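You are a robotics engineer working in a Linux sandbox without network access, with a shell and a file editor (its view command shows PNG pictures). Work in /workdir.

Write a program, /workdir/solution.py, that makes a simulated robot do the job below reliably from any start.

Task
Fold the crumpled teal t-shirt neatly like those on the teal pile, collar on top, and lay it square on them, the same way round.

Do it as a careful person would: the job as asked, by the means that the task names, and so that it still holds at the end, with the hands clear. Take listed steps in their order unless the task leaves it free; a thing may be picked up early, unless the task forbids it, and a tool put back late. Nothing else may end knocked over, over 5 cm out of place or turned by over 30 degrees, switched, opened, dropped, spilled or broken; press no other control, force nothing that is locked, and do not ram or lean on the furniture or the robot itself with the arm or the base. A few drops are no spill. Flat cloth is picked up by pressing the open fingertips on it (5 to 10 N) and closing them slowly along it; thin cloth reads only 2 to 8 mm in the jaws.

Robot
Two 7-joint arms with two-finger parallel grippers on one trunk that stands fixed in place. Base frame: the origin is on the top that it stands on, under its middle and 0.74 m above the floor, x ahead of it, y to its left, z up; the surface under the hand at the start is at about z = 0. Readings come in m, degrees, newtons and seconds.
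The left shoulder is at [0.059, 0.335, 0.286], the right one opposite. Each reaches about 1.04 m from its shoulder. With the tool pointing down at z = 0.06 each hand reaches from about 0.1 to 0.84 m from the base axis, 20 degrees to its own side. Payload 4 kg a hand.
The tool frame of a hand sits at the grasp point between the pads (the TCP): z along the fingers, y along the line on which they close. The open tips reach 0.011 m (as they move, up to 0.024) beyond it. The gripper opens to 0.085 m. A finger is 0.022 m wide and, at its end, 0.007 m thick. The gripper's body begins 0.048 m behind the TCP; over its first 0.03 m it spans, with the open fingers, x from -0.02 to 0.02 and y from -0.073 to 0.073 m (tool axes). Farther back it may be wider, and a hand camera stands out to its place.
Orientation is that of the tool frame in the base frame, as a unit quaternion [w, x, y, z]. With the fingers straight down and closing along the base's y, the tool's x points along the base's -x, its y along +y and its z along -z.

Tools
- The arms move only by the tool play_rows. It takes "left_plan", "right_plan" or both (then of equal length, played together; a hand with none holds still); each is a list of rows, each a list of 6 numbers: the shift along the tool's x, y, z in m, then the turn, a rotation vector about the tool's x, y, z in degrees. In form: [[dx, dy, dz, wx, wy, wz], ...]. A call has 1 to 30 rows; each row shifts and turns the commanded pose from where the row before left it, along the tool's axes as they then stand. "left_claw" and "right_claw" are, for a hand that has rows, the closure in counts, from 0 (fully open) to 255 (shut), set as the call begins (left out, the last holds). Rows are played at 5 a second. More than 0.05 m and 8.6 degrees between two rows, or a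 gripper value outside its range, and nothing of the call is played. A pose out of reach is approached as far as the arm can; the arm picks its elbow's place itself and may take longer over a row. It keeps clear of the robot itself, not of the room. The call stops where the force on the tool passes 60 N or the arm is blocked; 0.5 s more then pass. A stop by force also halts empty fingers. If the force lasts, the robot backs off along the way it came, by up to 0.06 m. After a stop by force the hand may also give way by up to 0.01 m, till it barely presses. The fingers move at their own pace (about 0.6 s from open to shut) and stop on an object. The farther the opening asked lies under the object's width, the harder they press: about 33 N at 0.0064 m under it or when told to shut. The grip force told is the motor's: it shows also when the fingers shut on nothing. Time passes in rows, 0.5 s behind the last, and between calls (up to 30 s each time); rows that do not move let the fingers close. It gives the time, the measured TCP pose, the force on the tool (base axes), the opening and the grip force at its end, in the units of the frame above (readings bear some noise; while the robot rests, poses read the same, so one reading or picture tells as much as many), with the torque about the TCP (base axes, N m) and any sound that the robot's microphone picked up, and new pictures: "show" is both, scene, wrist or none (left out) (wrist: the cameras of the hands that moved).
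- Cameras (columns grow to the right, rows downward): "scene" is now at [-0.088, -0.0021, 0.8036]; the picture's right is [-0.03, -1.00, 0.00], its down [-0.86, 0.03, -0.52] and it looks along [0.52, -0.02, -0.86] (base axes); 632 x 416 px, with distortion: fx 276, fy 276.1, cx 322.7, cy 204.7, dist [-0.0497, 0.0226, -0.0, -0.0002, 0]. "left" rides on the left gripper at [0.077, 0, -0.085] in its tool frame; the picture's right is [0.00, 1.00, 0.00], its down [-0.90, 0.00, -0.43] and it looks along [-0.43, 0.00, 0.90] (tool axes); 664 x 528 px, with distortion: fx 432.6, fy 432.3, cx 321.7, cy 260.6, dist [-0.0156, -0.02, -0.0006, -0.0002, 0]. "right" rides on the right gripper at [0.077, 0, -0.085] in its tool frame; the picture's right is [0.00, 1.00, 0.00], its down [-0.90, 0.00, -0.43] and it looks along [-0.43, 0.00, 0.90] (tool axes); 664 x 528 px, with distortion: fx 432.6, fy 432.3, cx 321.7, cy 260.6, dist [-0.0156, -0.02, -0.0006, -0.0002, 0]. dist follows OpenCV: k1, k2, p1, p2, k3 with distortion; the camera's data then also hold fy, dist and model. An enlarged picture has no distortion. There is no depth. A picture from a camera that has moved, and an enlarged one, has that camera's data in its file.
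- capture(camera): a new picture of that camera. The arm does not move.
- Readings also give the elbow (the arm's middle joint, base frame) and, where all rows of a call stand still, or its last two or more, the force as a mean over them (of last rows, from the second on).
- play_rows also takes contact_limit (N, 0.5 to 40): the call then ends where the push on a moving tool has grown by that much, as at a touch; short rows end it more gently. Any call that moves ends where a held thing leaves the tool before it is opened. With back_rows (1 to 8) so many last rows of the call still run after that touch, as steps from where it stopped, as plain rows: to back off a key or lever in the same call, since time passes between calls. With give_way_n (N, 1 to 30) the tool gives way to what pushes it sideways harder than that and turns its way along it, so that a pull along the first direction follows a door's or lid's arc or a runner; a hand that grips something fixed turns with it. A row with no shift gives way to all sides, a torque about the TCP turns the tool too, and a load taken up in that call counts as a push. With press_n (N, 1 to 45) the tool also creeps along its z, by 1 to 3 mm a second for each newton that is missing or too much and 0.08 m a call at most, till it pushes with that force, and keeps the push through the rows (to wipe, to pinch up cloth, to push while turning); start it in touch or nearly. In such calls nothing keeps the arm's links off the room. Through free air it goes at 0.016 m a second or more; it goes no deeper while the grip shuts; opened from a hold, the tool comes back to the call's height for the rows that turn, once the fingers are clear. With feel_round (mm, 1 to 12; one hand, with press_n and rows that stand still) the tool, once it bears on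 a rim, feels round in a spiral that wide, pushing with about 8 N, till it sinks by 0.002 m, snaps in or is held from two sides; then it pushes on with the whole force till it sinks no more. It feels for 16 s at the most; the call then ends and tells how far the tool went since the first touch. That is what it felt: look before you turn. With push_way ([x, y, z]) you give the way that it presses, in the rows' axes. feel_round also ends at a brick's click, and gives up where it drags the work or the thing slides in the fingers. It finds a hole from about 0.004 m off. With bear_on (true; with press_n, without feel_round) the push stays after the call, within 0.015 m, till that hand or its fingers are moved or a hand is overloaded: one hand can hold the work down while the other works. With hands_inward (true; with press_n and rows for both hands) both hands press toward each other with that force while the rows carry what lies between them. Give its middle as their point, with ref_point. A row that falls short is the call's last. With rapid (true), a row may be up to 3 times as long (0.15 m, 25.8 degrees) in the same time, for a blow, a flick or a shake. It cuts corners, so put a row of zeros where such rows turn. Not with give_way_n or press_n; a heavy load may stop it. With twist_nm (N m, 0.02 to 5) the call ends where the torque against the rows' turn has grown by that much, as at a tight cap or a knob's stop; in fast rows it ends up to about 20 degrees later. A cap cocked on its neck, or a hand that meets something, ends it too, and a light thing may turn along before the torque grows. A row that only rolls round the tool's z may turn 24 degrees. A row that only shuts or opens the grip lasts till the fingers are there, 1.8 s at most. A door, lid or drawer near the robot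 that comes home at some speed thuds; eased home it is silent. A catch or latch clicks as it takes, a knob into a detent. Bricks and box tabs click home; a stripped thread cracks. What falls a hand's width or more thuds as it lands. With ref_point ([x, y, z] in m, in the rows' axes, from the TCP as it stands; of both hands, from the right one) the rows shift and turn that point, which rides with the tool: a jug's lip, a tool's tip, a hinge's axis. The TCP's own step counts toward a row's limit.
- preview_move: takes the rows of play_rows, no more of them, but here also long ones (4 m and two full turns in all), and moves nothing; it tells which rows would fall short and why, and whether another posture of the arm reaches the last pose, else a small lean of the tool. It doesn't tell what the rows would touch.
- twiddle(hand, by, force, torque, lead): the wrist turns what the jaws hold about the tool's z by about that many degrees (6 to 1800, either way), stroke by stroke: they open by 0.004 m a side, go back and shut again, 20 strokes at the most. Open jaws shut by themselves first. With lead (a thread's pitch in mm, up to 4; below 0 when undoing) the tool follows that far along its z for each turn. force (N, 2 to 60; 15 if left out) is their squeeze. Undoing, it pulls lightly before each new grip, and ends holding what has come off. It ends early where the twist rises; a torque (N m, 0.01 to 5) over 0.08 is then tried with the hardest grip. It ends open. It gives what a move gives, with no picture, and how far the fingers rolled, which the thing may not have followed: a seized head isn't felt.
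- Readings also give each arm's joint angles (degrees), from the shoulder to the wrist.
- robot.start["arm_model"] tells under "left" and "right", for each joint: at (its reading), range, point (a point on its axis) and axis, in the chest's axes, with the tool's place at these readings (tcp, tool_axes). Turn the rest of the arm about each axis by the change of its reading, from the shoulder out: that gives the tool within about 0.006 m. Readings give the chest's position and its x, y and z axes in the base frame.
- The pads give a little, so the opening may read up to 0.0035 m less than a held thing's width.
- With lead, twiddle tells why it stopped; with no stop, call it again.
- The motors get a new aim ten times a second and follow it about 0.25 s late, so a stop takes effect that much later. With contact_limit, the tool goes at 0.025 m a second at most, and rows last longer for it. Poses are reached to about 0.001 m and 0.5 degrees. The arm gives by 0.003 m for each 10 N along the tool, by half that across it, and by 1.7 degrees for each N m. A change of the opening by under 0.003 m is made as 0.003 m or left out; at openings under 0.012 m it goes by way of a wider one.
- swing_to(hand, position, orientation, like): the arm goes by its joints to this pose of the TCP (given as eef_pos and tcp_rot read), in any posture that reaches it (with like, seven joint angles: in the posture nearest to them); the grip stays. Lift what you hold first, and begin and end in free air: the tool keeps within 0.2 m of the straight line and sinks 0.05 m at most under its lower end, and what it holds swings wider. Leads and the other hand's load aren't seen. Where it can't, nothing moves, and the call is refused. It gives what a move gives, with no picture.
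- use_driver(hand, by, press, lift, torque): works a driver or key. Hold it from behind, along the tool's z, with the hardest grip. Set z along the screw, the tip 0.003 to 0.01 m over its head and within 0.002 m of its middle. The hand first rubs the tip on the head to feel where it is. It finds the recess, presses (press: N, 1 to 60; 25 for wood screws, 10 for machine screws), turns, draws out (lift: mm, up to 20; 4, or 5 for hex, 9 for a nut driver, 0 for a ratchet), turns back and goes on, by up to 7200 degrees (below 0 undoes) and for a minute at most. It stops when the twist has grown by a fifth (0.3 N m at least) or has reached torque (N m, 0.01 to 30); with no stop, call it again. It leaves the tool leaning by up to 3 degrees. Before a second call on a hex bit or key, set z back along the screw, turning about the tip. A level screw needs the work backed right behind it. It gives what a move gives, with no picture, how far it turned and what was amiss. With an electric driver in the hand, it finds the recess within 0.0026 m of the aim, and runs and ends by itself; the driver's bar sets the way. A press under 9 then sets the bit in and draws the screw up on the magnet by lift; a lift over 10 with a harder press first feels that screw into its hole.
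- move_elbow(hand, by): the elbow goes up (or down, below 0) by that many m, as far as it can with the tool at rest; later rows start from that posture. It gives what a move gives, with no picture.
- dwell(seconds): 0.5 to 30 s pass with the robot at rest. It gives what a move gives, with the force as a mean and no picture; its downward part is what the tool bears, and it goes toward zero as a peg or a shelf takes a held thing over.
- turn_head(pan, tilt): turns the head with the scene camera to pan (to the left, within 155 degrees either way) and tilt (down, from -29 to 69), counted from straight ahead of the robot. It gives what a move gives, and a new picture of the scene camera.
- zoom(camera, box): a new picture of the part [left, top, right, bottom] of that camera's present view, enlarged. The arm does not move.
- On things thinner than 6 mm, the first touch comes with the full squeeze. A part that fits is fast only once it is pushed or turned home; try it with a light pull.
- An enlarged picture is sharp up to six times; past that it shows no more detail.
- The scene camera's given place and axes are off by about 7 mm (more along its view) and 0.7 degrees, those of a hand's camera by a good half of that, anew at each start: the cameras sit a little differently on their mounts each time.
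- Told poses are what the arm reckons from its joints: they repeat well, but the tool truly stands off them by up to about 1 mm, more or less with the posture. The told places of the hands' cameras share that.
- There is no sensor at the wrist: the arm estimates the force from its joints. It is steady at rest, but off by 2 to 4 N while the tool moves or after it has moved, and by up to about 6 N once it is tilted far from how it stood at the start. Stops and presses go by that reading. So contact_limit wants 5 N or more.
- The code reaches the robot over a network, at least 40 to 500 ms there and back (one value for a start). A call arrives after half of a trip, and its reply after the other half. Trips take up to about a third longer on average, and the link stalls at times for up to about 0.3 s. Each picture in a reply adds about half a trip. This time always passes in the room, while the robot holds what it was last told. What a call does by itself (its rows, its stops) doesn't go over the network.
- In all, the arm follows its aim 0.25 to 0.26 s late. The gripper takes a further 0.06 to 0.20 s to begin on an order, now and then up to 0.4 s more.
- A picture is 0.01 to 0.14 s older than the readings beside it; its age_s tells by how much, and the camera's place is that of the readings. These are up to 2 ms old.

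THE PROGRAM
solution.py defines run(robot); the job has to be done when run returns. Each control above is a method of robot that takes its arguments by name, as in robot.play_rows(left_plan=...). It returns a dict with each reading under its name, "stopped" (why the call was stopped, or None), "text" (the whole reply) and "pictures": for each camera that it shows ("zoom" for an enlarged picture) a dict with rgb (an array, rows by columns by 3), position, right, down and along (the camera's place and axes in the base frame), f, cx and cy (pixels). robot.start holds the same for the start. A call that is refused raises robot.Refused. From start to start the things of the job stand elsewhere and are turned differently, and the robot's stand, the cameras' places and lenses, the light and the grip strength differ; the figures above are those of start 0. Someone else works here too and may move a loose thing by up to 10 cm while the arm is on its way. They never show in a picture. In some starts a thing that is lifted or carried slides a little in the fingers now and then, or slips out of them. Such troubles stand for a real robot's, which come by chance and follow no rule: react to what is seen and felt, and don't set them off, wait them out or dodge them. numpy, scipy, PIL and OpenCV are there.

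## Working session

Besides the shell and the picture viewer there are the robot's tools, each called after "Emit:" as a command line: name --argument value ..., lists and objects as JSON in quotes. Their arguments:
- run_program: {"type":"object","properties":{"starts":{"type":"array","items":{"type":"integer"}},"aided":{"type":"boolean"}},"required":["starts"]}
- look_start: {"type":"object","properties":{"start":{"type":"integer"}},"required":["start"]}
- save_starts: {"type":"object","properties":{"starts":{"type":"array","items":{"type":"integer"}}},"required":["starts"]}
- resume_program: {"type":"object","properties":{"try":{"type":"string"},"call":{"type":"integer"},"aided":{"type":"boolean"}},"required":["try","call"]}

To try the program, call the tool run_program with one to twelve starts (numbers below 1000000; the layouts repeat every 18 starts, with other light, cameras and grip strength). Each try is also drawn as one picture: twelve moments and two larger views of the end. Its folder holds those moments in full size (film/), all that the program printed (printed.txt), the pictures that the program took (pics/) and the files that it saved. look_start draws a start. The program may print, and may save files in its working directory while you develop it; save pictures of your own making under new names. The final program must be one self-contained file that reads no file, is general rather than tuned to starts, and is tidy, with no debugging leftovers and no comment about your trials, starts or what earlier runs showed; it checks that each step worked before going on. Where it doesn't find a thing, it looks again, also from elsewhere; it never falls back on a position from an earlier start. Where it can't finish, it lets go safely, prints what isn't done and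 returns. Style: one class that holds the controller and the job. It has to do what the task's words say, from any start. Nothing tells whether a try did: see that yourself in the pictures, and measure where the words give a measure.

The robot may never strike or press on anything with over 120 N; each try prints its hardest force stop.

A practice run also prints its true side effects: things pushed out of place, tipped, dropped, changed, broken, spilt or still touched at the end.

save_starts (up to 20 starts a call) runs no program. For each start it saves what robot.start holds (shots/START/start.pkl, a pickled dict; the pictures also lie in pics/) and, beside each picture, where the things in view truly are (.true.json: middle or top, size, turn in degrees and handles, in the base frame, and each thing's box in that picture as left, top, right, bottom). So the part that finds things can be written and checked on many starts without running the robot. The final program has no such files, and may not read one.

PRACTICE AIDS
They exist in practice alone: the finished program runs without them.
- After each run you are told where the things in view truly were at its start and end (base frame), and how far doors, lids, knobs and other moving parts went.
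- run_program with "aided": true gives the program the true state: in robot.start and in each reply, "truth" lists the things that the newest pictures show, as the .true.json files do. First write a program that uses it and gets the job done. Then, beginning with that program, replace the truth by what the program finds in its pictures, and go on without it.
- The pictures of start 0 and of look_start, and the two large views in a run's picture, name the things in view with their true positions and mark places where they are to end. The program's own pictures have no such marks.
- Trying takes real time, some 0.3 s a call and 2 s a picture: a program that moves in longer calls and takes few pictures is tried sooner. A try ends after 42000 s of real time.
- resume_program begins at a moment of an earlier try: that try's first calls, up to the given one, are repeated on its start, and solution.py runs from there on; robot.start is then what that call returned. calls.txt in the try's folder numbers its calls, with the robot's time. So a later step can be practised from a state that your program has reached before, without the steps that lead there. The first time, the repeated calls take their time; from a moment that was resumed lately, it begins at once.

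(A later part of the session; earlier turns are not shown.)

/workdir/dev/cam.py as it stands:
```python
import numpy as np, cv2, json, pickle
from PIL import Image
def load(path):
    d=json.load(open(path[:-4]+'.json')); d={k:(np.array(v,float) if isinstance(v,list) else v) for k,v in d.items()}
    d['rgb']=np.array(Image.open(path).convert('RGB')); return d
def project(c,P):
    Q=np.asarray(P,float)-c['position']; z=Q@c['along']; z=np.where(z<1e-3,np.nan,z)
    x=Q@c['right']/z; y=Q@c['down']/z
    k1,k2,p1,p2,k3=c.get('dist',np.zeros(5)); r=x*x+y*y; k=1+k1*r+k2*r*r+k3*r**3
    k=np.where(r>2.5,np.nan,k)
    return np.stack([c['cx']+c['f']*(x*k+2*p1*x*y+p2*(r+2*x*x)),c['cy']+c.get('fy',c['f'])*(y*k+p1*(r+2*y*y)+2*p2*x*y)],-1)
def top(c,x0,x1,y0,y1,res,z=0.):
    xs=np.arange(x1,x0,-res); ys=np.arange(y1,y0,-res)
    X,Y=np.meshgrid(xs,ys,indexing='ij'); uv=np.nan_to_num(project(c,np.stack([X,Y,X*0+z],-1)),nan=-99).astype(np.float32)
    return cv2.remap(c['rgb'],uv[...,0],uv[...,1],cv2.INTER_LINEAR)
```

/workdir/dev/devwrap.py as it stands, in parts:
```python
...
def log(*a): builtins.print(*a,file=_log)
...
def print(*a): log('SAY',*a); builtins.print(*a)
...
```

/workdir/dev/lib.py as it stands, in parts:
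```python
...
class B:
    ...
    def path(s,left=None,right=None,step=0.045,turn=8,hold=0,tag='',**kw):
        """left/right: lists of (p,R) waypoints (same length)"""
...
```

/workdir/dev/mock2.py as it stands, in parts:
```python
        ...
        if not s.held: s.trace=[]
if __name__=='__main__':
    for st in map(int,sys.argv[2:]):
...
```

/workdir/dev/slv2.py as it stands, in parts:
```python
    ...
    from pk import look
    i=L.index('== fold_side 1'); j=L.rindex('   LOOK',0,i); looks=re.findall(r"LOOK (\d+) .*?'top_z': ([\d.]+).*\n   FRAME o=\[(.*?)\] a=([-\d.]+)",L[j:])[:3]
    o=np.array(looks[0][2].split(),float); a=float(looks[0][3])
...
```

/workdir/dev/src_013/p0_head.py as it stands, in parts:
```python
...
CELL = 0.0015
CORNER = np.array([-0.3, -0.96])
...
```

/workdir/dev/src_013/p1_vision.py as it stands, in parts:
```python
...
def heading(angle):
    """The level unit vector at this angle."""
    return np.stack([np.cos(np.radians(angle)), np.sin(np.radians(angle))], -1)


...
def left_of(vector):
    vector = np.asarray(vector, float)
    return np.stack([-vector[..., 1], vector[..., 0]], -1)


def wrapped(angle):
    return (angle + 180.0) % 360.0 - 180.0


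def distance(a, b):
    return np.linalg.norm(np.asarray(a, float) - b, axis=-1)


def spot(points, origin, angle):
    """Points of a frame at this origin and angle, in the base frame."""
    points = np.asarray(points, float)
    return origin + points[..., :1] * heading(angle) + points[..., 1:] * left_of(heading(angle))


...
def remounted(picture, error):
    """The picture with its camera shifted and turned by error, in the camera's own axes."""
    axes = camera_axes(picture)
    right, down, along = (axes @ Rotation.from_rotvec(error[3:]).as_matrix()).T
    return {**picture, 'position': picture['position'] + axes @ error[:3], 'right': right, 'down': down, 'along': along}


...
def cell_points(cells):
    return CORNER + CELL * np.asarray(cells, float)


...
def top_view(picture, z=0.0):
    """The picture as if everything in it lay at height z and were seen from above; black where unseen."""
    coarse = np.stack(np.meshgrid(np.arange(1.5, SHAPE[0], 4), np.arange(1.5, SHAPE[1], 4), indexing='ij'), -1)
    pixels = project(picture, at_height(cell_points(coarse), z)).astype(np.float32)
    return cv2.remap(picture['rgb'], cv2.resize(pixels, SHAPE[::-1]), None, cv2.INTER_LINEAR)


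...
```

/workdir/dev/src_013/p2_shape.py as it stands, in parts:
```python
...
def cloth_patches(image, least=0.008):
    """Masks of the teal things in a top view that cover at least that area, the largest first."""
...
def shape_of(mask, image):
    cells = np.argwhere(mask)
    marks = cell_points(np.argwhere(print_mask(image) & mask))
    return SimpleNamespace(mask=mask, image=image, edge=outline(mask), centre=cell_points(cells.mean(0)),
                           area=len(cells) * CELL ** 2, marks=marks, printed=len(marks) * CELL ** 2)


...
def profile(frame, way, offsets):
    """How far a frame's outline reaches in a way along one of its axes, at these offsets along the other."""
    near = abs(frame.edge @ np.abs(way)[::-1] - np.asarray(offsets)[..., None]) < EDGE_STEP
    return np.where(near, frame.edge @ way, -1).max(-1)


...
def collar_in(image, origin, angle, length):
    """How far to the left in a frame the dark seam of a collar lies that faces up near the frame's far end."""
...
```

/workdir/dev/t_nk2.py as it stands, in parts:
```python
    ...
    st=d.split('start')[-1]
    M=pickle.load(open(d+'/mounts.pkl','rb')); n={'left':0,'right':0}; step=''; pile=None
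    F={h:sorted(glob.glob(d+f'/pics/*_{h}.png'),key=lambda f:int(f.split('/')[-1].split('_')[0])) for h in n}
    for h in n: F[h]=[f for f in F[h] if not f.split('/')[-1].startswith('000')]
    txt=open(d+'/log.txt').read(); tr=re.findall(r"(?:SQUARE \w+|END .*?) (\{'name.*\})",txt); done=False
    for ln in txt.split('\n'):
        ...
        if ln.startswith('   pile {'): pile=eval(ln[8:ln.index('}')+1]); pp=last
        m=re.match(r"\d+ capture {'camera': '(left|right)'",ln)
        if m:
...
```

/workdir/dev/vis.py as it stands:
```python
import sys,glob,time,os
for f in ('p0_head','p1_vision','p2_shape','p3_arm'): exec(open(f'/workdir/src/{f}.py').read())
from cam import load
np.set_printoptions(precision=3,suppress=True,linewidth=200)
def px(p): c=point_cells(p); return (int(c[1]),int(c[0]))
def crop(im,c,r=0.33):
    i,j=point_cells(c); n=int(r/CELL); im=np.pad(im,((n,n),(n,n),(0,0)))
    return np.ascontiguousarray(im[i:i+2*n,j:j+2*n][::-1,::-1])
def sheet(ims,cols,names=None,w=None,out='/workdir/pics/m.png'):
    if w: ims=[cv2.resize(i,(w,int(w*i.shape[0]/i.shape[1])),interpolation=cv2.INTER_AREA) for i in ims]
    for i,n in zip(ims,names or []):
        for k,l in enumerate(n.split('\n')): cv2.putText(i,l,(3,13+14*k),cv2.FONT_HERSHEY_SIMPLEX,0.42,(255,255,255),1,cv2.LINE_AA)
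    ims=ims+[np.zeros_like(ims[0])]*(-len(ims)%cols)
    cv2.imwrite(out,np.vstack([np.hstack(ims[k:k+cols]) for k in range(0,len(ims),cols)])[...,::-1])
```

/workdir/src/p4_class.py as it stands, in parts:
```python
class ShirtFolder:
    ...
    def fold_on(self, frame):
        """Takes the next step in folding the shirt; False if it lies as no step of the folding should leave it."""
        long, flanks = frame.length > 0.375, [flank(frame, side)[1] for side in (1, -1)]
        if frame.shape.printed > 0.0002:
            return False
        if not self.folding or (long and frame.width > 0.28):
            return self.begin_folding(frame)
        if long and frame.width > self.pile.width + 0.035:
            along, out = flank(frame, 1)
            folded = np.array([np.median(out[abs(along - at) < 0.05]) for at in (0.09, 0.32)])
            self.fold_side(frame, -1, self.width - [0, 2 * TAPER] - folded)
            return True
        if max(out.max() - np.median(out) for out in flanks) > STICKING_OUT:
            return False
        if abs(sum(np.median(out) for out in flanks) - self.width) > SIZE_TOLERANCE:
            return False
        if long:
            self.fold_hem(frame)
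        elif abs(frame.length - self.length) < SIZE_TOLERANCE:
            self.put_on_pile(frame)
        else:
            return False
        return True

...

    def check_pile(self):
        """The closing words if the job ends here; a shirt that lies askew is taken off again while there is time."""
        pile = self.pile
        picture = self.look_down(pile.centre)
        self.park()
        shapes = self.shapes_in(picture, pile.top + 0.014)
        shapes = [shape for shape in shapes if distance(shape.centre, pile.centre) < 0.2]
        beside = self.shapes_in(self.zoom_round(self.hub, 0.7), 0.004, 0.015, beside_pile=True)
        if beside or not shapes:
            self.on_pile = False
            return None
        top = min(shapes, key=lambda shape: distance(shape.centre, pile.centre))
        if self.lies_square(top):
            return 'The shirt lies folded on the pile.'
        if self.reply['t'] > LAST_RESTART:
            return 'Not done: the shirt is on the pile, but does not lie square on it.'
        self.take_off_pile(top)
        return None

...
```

View /workdir/pics/m.png

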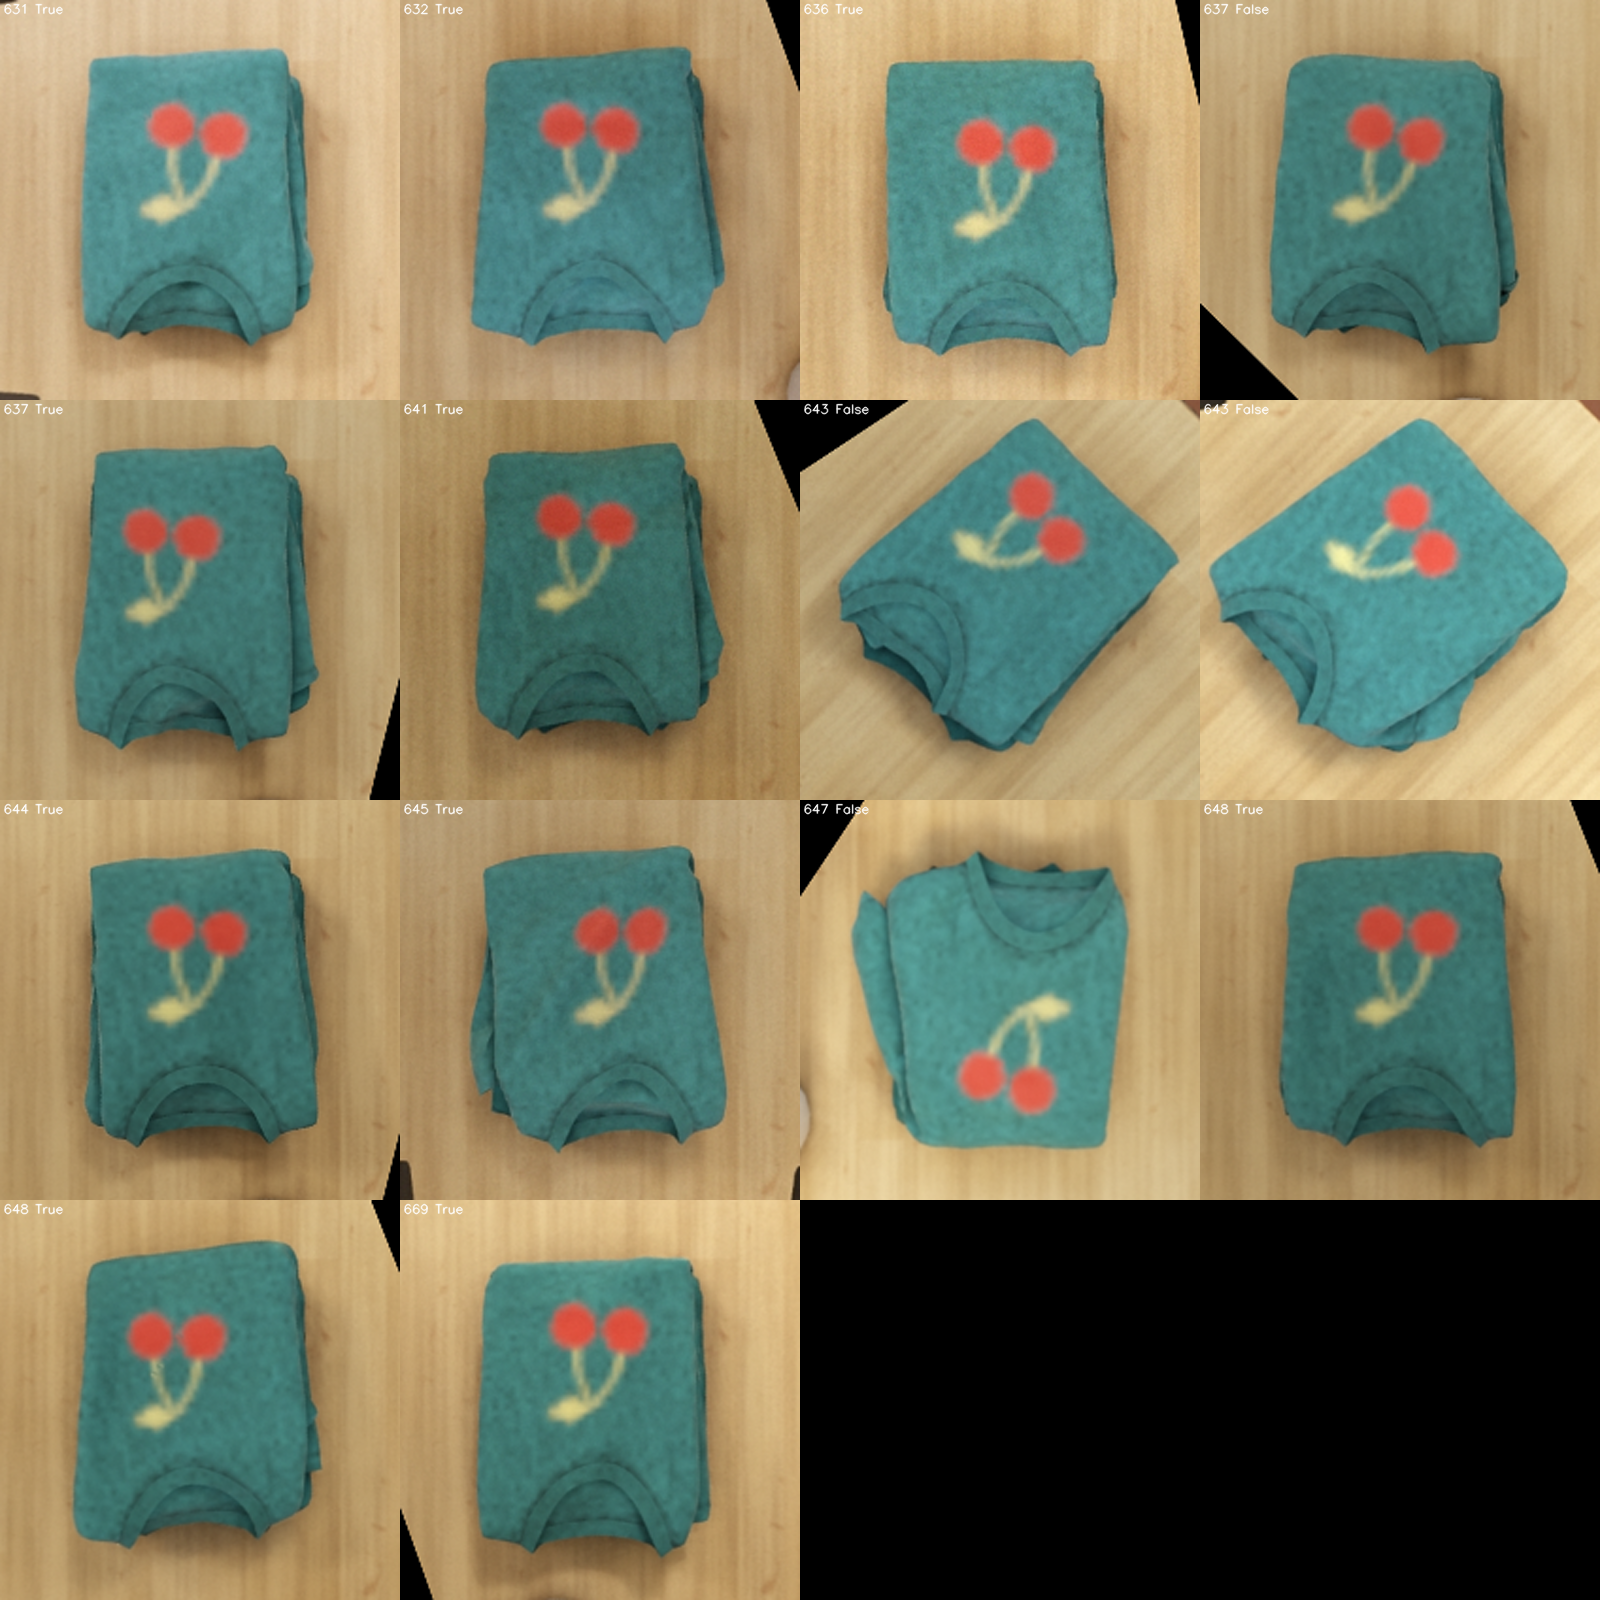

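```bash
cd /workdir/dev; cat > t_skew.py <<'EOF'
import sys,re,glob,pickle
from vis import *
rows=[]
def parse(ln):
    out={}
    for m in re.finditer(r'([lr]): \[([^\]]*)\] \[([^\]]*)\] F\[([^\]]*)\] o=([\d.]+)',ln):
        out[m[1]]=(np.r_[np.array(m[2].split(),float),np.array(m[3].split(),float)],float(m[5]))
    return out
for d in sorted(sum([glob.glob(f'/workdir/runs/{r}_start*') for r in sys.argv[1].split(',')],[])):
    st=d.split('start')[-1]
    if not os.path.exists(d+'/mounts.pkl'): continue
    M=pickle.load(open(d+'/mounts.pkl','rb')); n={'left':0,'right':0}; step=''; pile=None; calls=[]
    F={h:sorted(glob.glob(d+f'/pics/*_{h}.png'),key=lambda f:int(f.split('/')[-1].split('_')[0])) for h in n}
    for h in n: F[h]=[f for f in F[h] if not f.split('/')[-1].startswith('000')]
    above=None
    for ln in open(d+'/log.txt'):
        if ln.startswith('== '):
            step=ln[3:].strip()
            if step=='put_on_pile': calls=[]; packet=frame; pk_pic=above
        if 'FRAME' in ln: frame=ln
        if ln.startswith('   pile {'): pile=eval(ln[8:ln.index('}')+1])
        if step=='put_on_pile' and re.match(r'\d+ t=',ln):
            p=parse(ln)
            if len(p)==2: calls.append(p)
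        m=re.match(r"\d+ capture {'camera': '(left|right)'",ln)
        if m:
            n[m[1]]+=1; above=(F[m[1]][n[m[1]]-1],m[1])
            if step=='check_pile':
                p=remounted(load(above[0]),M[m[1]]); z=pile['top']+0.014; im=top_view(p,z)
                P=min(cloth_patches(im),key=lambda q:distance(cell_points(np.argwhere(q).mean(0)),pile['centre'])); S=shape_of(P,im)
                pl=SimpleNamespace(**{k:np.array(v) for k,v in pile.items()})
                c=collar_in(im,pl.origin,pl.angle,pl.length)
                e=spot(S.edge-pl.origin,0,-pl.angle); fr=SimpleNamespace(edge=e,length=e[:,0].max())
                L=profile(fr,(0,1),[.03,.17]); R=profile(fr,(0,-1),[.03,.17])
                held=[q for q in calls if max(q['l'][1],q['r'][1])<0.016]
                a=float(re.search(r' a=([-\d.]+)',packet)[1])
                def across(q,ang): return [round(float(q[h][0][4:]@left_of(heading(ang)))) for h in 'lr']
                def along(q,ang): return [round(float(q[h][0][4:]@heading(ang))) for h in 'lr']
                def az(q,ang): return [round(float(wrapped(2*(q[h][0][3]-ang-90))/2)) for h in 'lr']
                print(d[-12:-9],st,f'L{int(st)%18:<2} from {a:4.0f} collar {1000*c:4.0f} left {(1000*L).round()} right {(1000*R).round()} open',[round(1000*held[0][h][1],1) for h in 'lr'],'pick',across(held[0],a),along(held[0],a),az(held[0],a),'| hang',across(held[-2],pl.angle),along(held[-2],pl.angle),az(held[-2],pl.angle),'| end',across(held[-1],pl.angle),along(held[-1],pl.angle),az(held[-1],pl.angle),len(held))
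                rows.append(dict(d=d,st=st,end=(im,pl),packet=packet,pk_pic=pk_pic,M=M,held=held,a=a,c=c))
pickle.dump(rows,open('/tmp/skew.pkl','wb'))
EOF
python3 t_skew.py 010,011,012,013
```

```text
010 432 L0  from  -62 collar   -8 left [88. 99.] right [ 92. 104.] open [7.2, 4.4] pick [-12, 13] [1, 0] [0, 0] | hang [4, -26] [12, 13] [0, 0] | end [0, -26] [15, 7] [0, 0] 4
010 435 L3  from -101 collar    9 left [ 92. 104.] right [88. 91.] open [6.6, 5.9] pick [-8, 17] [0, 0] [0, 0] | hang [6, -14] [32, 12] [-1, -1] | end [5, -21] [14, 14] [0, -1] 4
010 439 L7  from   58 collar   -9 left [89. 99.] right [ 90. 103.] open [6.9, 5.5] pick [-7, 19] [0, 1] [0, 0] | hang [21, -30] [13, 35] [0, 0] | end [6, -20] [16, 14] [-1, 0] 4
010 442 L10 from   60 collar  -11 left [88. 95.] right [90. 98.] open [5.9, 6.6] pick [-7, 20] [-1, 0] [0, 0] | hang [21, -29] [12, 35] [0, 1] | end [6, -20] [15, 14] [0, 1] 4
010 451 L1  from   63 collar   -5 left [85. 91.] right [93. 98.] open [5.8, 6.1] pick [-10, 17] [0, 0] [1, 0] | hang [0, -30] [23, 17] [0, 0] | end [12, -15] [15, 13] [0, 0] 4
010 456 L6  from  -64 collar    6 left [83. 89.] right [87. 92.] open [6.0, 7.2] pick [-7, 19] [0, 0] [-1, 0] | hang [0, -37] [0, 19] [0, 0] | end [0, -38] [15, 4] [0, 0] 4
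010 458 L8  from  -33 collar    7 left [ 90. 110.] right [ 89. 119.] open [8.4, 6.4] pick [-27, -1] [1, 0] [0, 0] | hang [24, -20] [2, 40] [1, 0] | end [5, -20] [14, 14] [1, 0] 4
010 462 L12 from   63 collar   -9 left [89. 92.] right [ 95. 107.] open [8.0, 6.5] pick [-12, 13] [0, 0] [0, 0] | hang [12, -30] [9, 38] [0, 0] | end [3, -26] [14, 12] [-1, 0] 4
010 482 L14 from -106 collar   22 left [ 93. 118.] right [80. 83.] open [6.4, 5.5] pick [-3, 23] [1, 1] [0, 0] | hang [9, -23] [24, 47] [-1, -1] | end [7, -18] [17, 10] [0, 0] 4
010 484 L16 from   60 collar  -17 left [ 93. 105.] right [ 93. 105.] open [5.8, 6.1] pick [-7, 19] [0, 1] [0, 0] | hang [21, -29] [12, 35] [1, 0] | end [6, -20] [15, 14] [1, 0] 4
011 490 L4  from  -72 collar   10 left [ 86. 100.] right [87. 88.] open [6.7, 8.0] pick [23, -1] [1, 1] [0, 0] | hang [-57, 0] [-4, 0] [0, 0] | end [-45, -20] [-28, 16] [-1, 0] 4
011 490 L4  from  -72 collar    7 left [ 87. 100.] right [87. 89.] open [6.7, 8.0] pick [23, -1] [1, 1] [0, 0] | hang [-57, 0] [-4, 0] [0, 0] | end [-45, -20] [-28, 16] [-1, 0] 4
011 493 L7  from -104 collar  -24 left [ 91. 124.] right [ 89. 113.] open [7.6, 2.8] pick [-3, 23] [1, 1] [0, 0] | hang [12, -23] [21, 49] [0, 0] | end [5, -20] [17, 14] [0, 0] 4
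011 493 L7  from -104 collar  -26 left [ 89. 125.] right [ 89. 113.] open [7.6, 2.8] pick [-3, 23] [1, 1] [0, 0] | hang [12, -23] [21, 49] [0, 0] | end [5, -20] [17, 14] [0, 0] 4
011 522 L0  from  -59 collar   25 left [ 93. 118.] right [ 86. 104.] open [6.8, 4.0] pick [-9, 17] [1, 0] [0, 0] | hang [4, -25] [12, 13] [-1, -1] | end [-1, -29] [17, 10] [0, 0] 4
011 522 L0  from  -59 collar   24 left [ 90. 117.] right [ 86. 105.] open [6.8, 4.0] pick [-9, 17] [1, 0] [0, 0] | hang [4, -25] [12, 13] [-1, -1] | end [-1, -29] [17, 10] [0, 0] 4
011 524 L2  from  -66 collar  -35 left [ 92. 130.] right [ 93. 116.] open [5.6, 2.0] pick [-7, 20] [0, 0] [0, 0] | hang [0, -38] [5, 37] [0, 0] | end [0, -38] [17, 13] [0, 0] 4
011 524 L2  from  -66 collar  -36 left [ 91. 129.] right [ 93. 117.] open [5.6, 2.0] pick [-7, 20] [0, 0] [0, 0] | hang [0, -38] [5, 37] [0, 0] | end [0, -38] [17, 13] [0, 0] 4
011 545 L5  from  -31 collar   16 left [ 89. 110.] right [ 89. 100.] open [8.0, 6.0] pick [-1, 2] [1, 0] [0, 0] | hang [-8, -6] [24, 4] [1, 9] | end [1, -3] [17, 17] [0, 0] 4
011 549 L9  from   57 collar   -6 left [ 87. 103.] right [90. 95.] open [8.1, 6.7] pick [-9, 16] [0, 0] [0, 0] | hang [0, -30] [24, 17] [0, -1] | end [12, -14] [17, 13] [-1, -1] 4
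011 564 L6  from   62 collar  -12 left [ 86. 104.] right [ 98. 110.] open [5.7, 5.3] pick [-9, 18] [0, 0] [0, 0] | hang [-6, -42] [13, 29] [0, 0] | end [0, -37] [16, 5] [0, 0] 4
011 564 L6  from   62 collar  -11 left [ 86. 105.] right [ 97. 109.] open [5.7, 5.3] pick [-9, 18] [0, 0] [0, 0] | hang [-6, -42] [13, 29] [0, 0] | end [0, -37] [16, 5] [0, 0] 4
011 568 L10 from  -92 collar  -11 left [84. 98.] right [ 87. 101.] open [4.8, 5.6] pick [-3, 22] [0, 0] [0, 0] | hang [6, -20] [24, 45] [0, 0] | end [4, -20] [14, 15] [1, 0] 4
011 579 L3  from -109 collar   -0 left [ 92. 124.] right [90. 96.] open [6.4, 3.8] pick [-8, 17] [1, 1] [0, 1] | hang [11, -12] [33, 15] [0, 0] | end [4, -20] [17, 17] [0, 0] 4
012 596 L2  from   62 collar  -11 left [84. 96.] right [ 87. 111.] open [6.3, 6.3] pick [-9, 19] [-1, 0] [0, 0] | hang [-3, -36] [13, 40] [9, 18] | end [1, -38] [15, 12] [0, 1] 4
012 598 L4  from  -78 collar   34 left [ 90. 108.] right [82. 85.] open [6.7, 7.2] pick [25, -2] [0, 1] [0, 0] | hang [-58, 0] [-2, 0] [1, 0] | end [-45, 0] [-27, 15] [0, 0] 4
012 600 L6  from   60 collar   -2 left [84. 87.] right [86. 96.] open [7.7, 5.9] pick [-9, 22] [1, 0] [-1, -1] | hang [-3, -42] [12, 26] [1, 0] | end [0, -38] [15, 4] [1, 0] 4
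012 601 L7  from  -62 collar   -5 left [82. 90.] right [83. 95.] open [7.6, 7.6] pick [0, 11] [0, -9] [0, 0] | hang [5, -24] [24, 44] [0, 1] | end [0, -15] [15, 12] [0, 0] 4
012 603 L9  from   54 collar  -33 left [82. 85.] right [ 86. 100.] open [8.2, 6.5] pick [-9, 20] [0, 0] [0, 1] | hang [6, -28] [24, 20] [0, 0] | end [12, -17] [14, 14] [-1, -1] 4
012 612 L0  from   63 collar  -17 left [84. 92.] right [ 93. 107.] open [5.6, 6.7] pick [-7, 21] [0, 1] [-1, 0] | hang [12, -34] [4, 17] [0, 0] | end [2, -26] [17, 7] [-1, 0] 4
012 615 L3  from -106 collar   13 left [83. 97.] right [82. 86.] open [6.5, 7.6] pick [-9, 17] [1, 0] [0, 0] | hang [9, -15] [33, 15] [-1, 0] | end [5, -21] [17, 11] [0, -1] 4
012 617 L5  from    1 collar    3 left [86. 96.] right [85. 93.] open [7.2, 7.5] pick [0, 2] [0, 0] [0, 0] | hang [-5, -2] [25, 7] [0, 9] | end [1, -3] [16, 16] [0, 0] 4
012 622 L10 from  -29 collar    9 left [83. 97.] right [82. 89.] open [7.9, 7.9] pick [-1, 2] [0, 1] [0, 0] | hang [24, -24] [3, 41] [0, 0] | end [0, -15] [16, 12] [0, 0] 4
012 629 L17 from -103 collar  -18 left [84. 89.] right [83. 96.] open [7.3, 7.5] pick [22, -6] [0, 0] [0, 0] | hang [-38, 0] [0, 0] [0, -1] | end [-25, 0] [-27, 15] [-1, -1] 4
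013 631 L1  from   57 collar  -14 left [83. 87.] right [84. 94.] open [7.0, 6.3] pick [-9, 19] [0, 0] [0, 0] | hang [3, -28] [24, 17] [0, 0] | end [12, -18] [14, 13] [-1, 0] 4
013 632 L2  from   59 collar   -6 left [84. 97.] right [ 86. 100.] open [6.8, 7.2] pick [-9, 19] [0, 0] [0, 0] | hang [-5, -34] [16, 36] [7, 16] | end [0, -35] [15, 9] [-3, -3] 4
013 636 L6  from   60 collar   -0 left [84. 90.] right [86. 91.] open [7.6, 7.6] pick [-6, 25] [0, 1] [0, 0] | hang [-3, -40] [14, 29] [-3, 0] | end [1, -37] [15, 4] [-3, -3] 4
013 637 L7  from  -93 collar  -30 left [83. 91.] right [ 87. 102.] open [6.7, 6.7] pick [-4, 23] [0, 0] [0, 0] | hang [24, -24] [2, 39] [0, 0] | end [6, -21] [15, 15] [0, 0] 4
013 637 L7  from   61 collar  -21 left [84. 92.] right [81. 98.] open [6.7, 5.9] pick [-13, 17] [0, 1] [1, 0] | hang [22, -24] [13, 44] [1, 0] | end [10, -20] [15, 14] [1, 0] 4
013 641 L11 from   58 collar  -14 left [83. 92.] right [86. 98.] open [6.8, 6.5] pick [-4, 25] [0, 0] [0, 0] | hang [12, -39] [4, 16] [0, 0] | end [4, -27] [14, 7] [0, -1] 4
013 643 L13 from  -61 collar  -32 left [86. 97.] right [ 86. 102.] open [7.2, 6.5] pick [-9, 17] [0, 0] [0, 0] | hang [0, -28] [0, 20] [0, 0] | end [5, -20] [14, 21] [-1, 0] 4
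013 643 L13 from   84 collar  -44 left [92. 97.] right [ 96. 124.] open [6.8, 5.7] pick [-12, 16] [0, 0] [0, 0] | hang [1, -38] [0, 35] [0, 21] | end [4, -21] [11, 33] [0, 0] 4
013 644 L14 from   59 collar   -2 left [84. 89.] right [82. 89.] open [8.0, 6.4] pick [-12, 17] [-1, 0] [0, 0] | hang [21, -25] [12, 44] [0, 0] | end [13, -17] [15, 14] [0, -1] 4
013 645 L15 from  -70 collar   19 left [83. 97.] right [ 88. 100.] open [6.7, 7.9] pick [0, 3] [1, 0] [0, 1] | hang [0, -9] [21, 12] [0, 0] | end [1, 0] [15, 15] [0, -1] 4
013 647 L17 from -103 collar  -35 left [ 85. 114.] right [ 85. 102.] open [6.3, 8.9] pick [22, -6] [0, -1] [0, 0] | hang [-41, 0] [-4, 0] [-3, -3] | end [-25, 1] [-26, 15] [-2, -3] 4
013 648 L0  from   60 collar    4 left [84. 90.] right [85. 95.] open [6.5, 7.6] pick [-9, 17] [0, 0] [0, 1] | hang [12, -35] [4, 20] [0, 0] | end [2, -27] [17, 7] [0, 1] 4
013 648 L0  from   58 collar   -5 left [84. 92.] right [87. 99.] open [7.3, 8.9] pick [-9, 18] [0, 0] [0, 0] | hang [12, -33] [4, 22] [0, 1] | end [5, -26] [17, 7] [0, 1] 4
013 669 L3  from -102 collar   -5 left [82. 84.] right [88. 98.] open [8.4, 7.2] pick [-17, 10] [1, 0] [0, -1] | hang [5, -18] [33, 16] [1, 1] | end [4, -21] [17, 15] [1, 1] 4
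```

```bash
cd /workdir/dev; cat > t_trip.py <<'EOF'
import sys,re,glob,pickle
from vis import *
def framed(im,origin,angle,along=(-0.03,0.26),half=0.135,mm=0.8,mirror=False):
    a=np.arange(along[1],along[0],-mm/1000); b=np.arange(half,-half,-mm/1000)*(-1 if mirror else 1)
    P=spot(np.stack(np.meshgrid(a,b,indexing='ij'),-1),origin,angle); c=((P-CORNER)/CELL).astype(np.float32)
    return cv2.remap(im,c[...,1],c[...,0],cv2.INTER_CUBIC)
def trips(runs):
  for d in sorted(sum([glob.glob(f'/workdir/runs/{r}_start*') for r in runs],[])):
    st=d.split('start')[-1]
    if not os.path.exists(d+'/mounts.pkl'): continue
    M=pickle.load(open(d+'/mounts.pkl','rb')); n={'left':0,'right':0}; step=''; pile=None
    F={h:sorted(glob.glob(d+f'/pics/*_{h}.png'),key=lambda f:int(f.split('/')[-1].split('_')[0])) for h in n}
    for h in n: F[h]=[f for f in F[h] if not f.split('/')[-1].startswith('000')]
    seen={}
    for ln in open(d+'/log.txt'):
        if ln.startswith('== '):
            step=ln[3:].strip()
            if step in('put_on_pile','fold_hem'): seen[step]=(frame,above)
        if 'FRAME' in ln:
            m=re.search(r'o=\[([^\]]*)\] a=([-\d.]+) L=([\d.]+)',ln); frame=(np.array(m[1].split(),float),float(m[2]),float(m[3]),ln)
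        if ln.startswith('   pile {'): pile=eval(ln[8:ln.index('}')+1])
        m=re.match(r"\d+ capture {'camera': '(left|right)'",ln)
        if m:
            n[m[1]]+=1; above=(F[m[1]][n[m[1]]-1],m[1])
            if step=='check_pile':
                pic=lambda a:remounted(load(a[0]),M[a[1]])
                pl=SimpleNamespace(**{k:np.array(v) for k,v in pile.items()})
                yield st,seen['fold_hem'][0],top_view(pic(seen['fold_hem'][1]),0.008),seen['put_on_pile'][0],top_view(pic(seen['put_on_pile'][1]),0.012),pl,top_view(pic(above),pl.top+0.014)
if __name__=='__main__':
    ims=[];names=[]
    for st,f1,i1,f2,i2,pl,i3 in trips(sys.argv[1].split(',')):
        if len(sys.argv)>2 and st not in sys.argv[2].split(','): continue
        c=collar_in(i3,pl.origin,pl.angle,pl.length)
        col=np.vstack([framed(i1,f1[0],f1[1],(0.12,f1[2]+0.02),mm=1)[:330],framed(i2,f2[0],f2[1],mm=1),framed(i3,pl.origin,pl.angle,mirror=True,mm=1)])
        col=np.pad(col,((0,max(0,910-len(col))),(0,0),(0,0)))[:910].copy(); col[:,135]=col[:,135]//2+100
        ims.append(np.clip(col*1.15,0,255).astype(np.uint8)); names.append(f'{st} {1000*c:.0f}')
    sheet(ims,7,names)
EOF
python3 t_trip.py 013
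```

```text
(no output)
```

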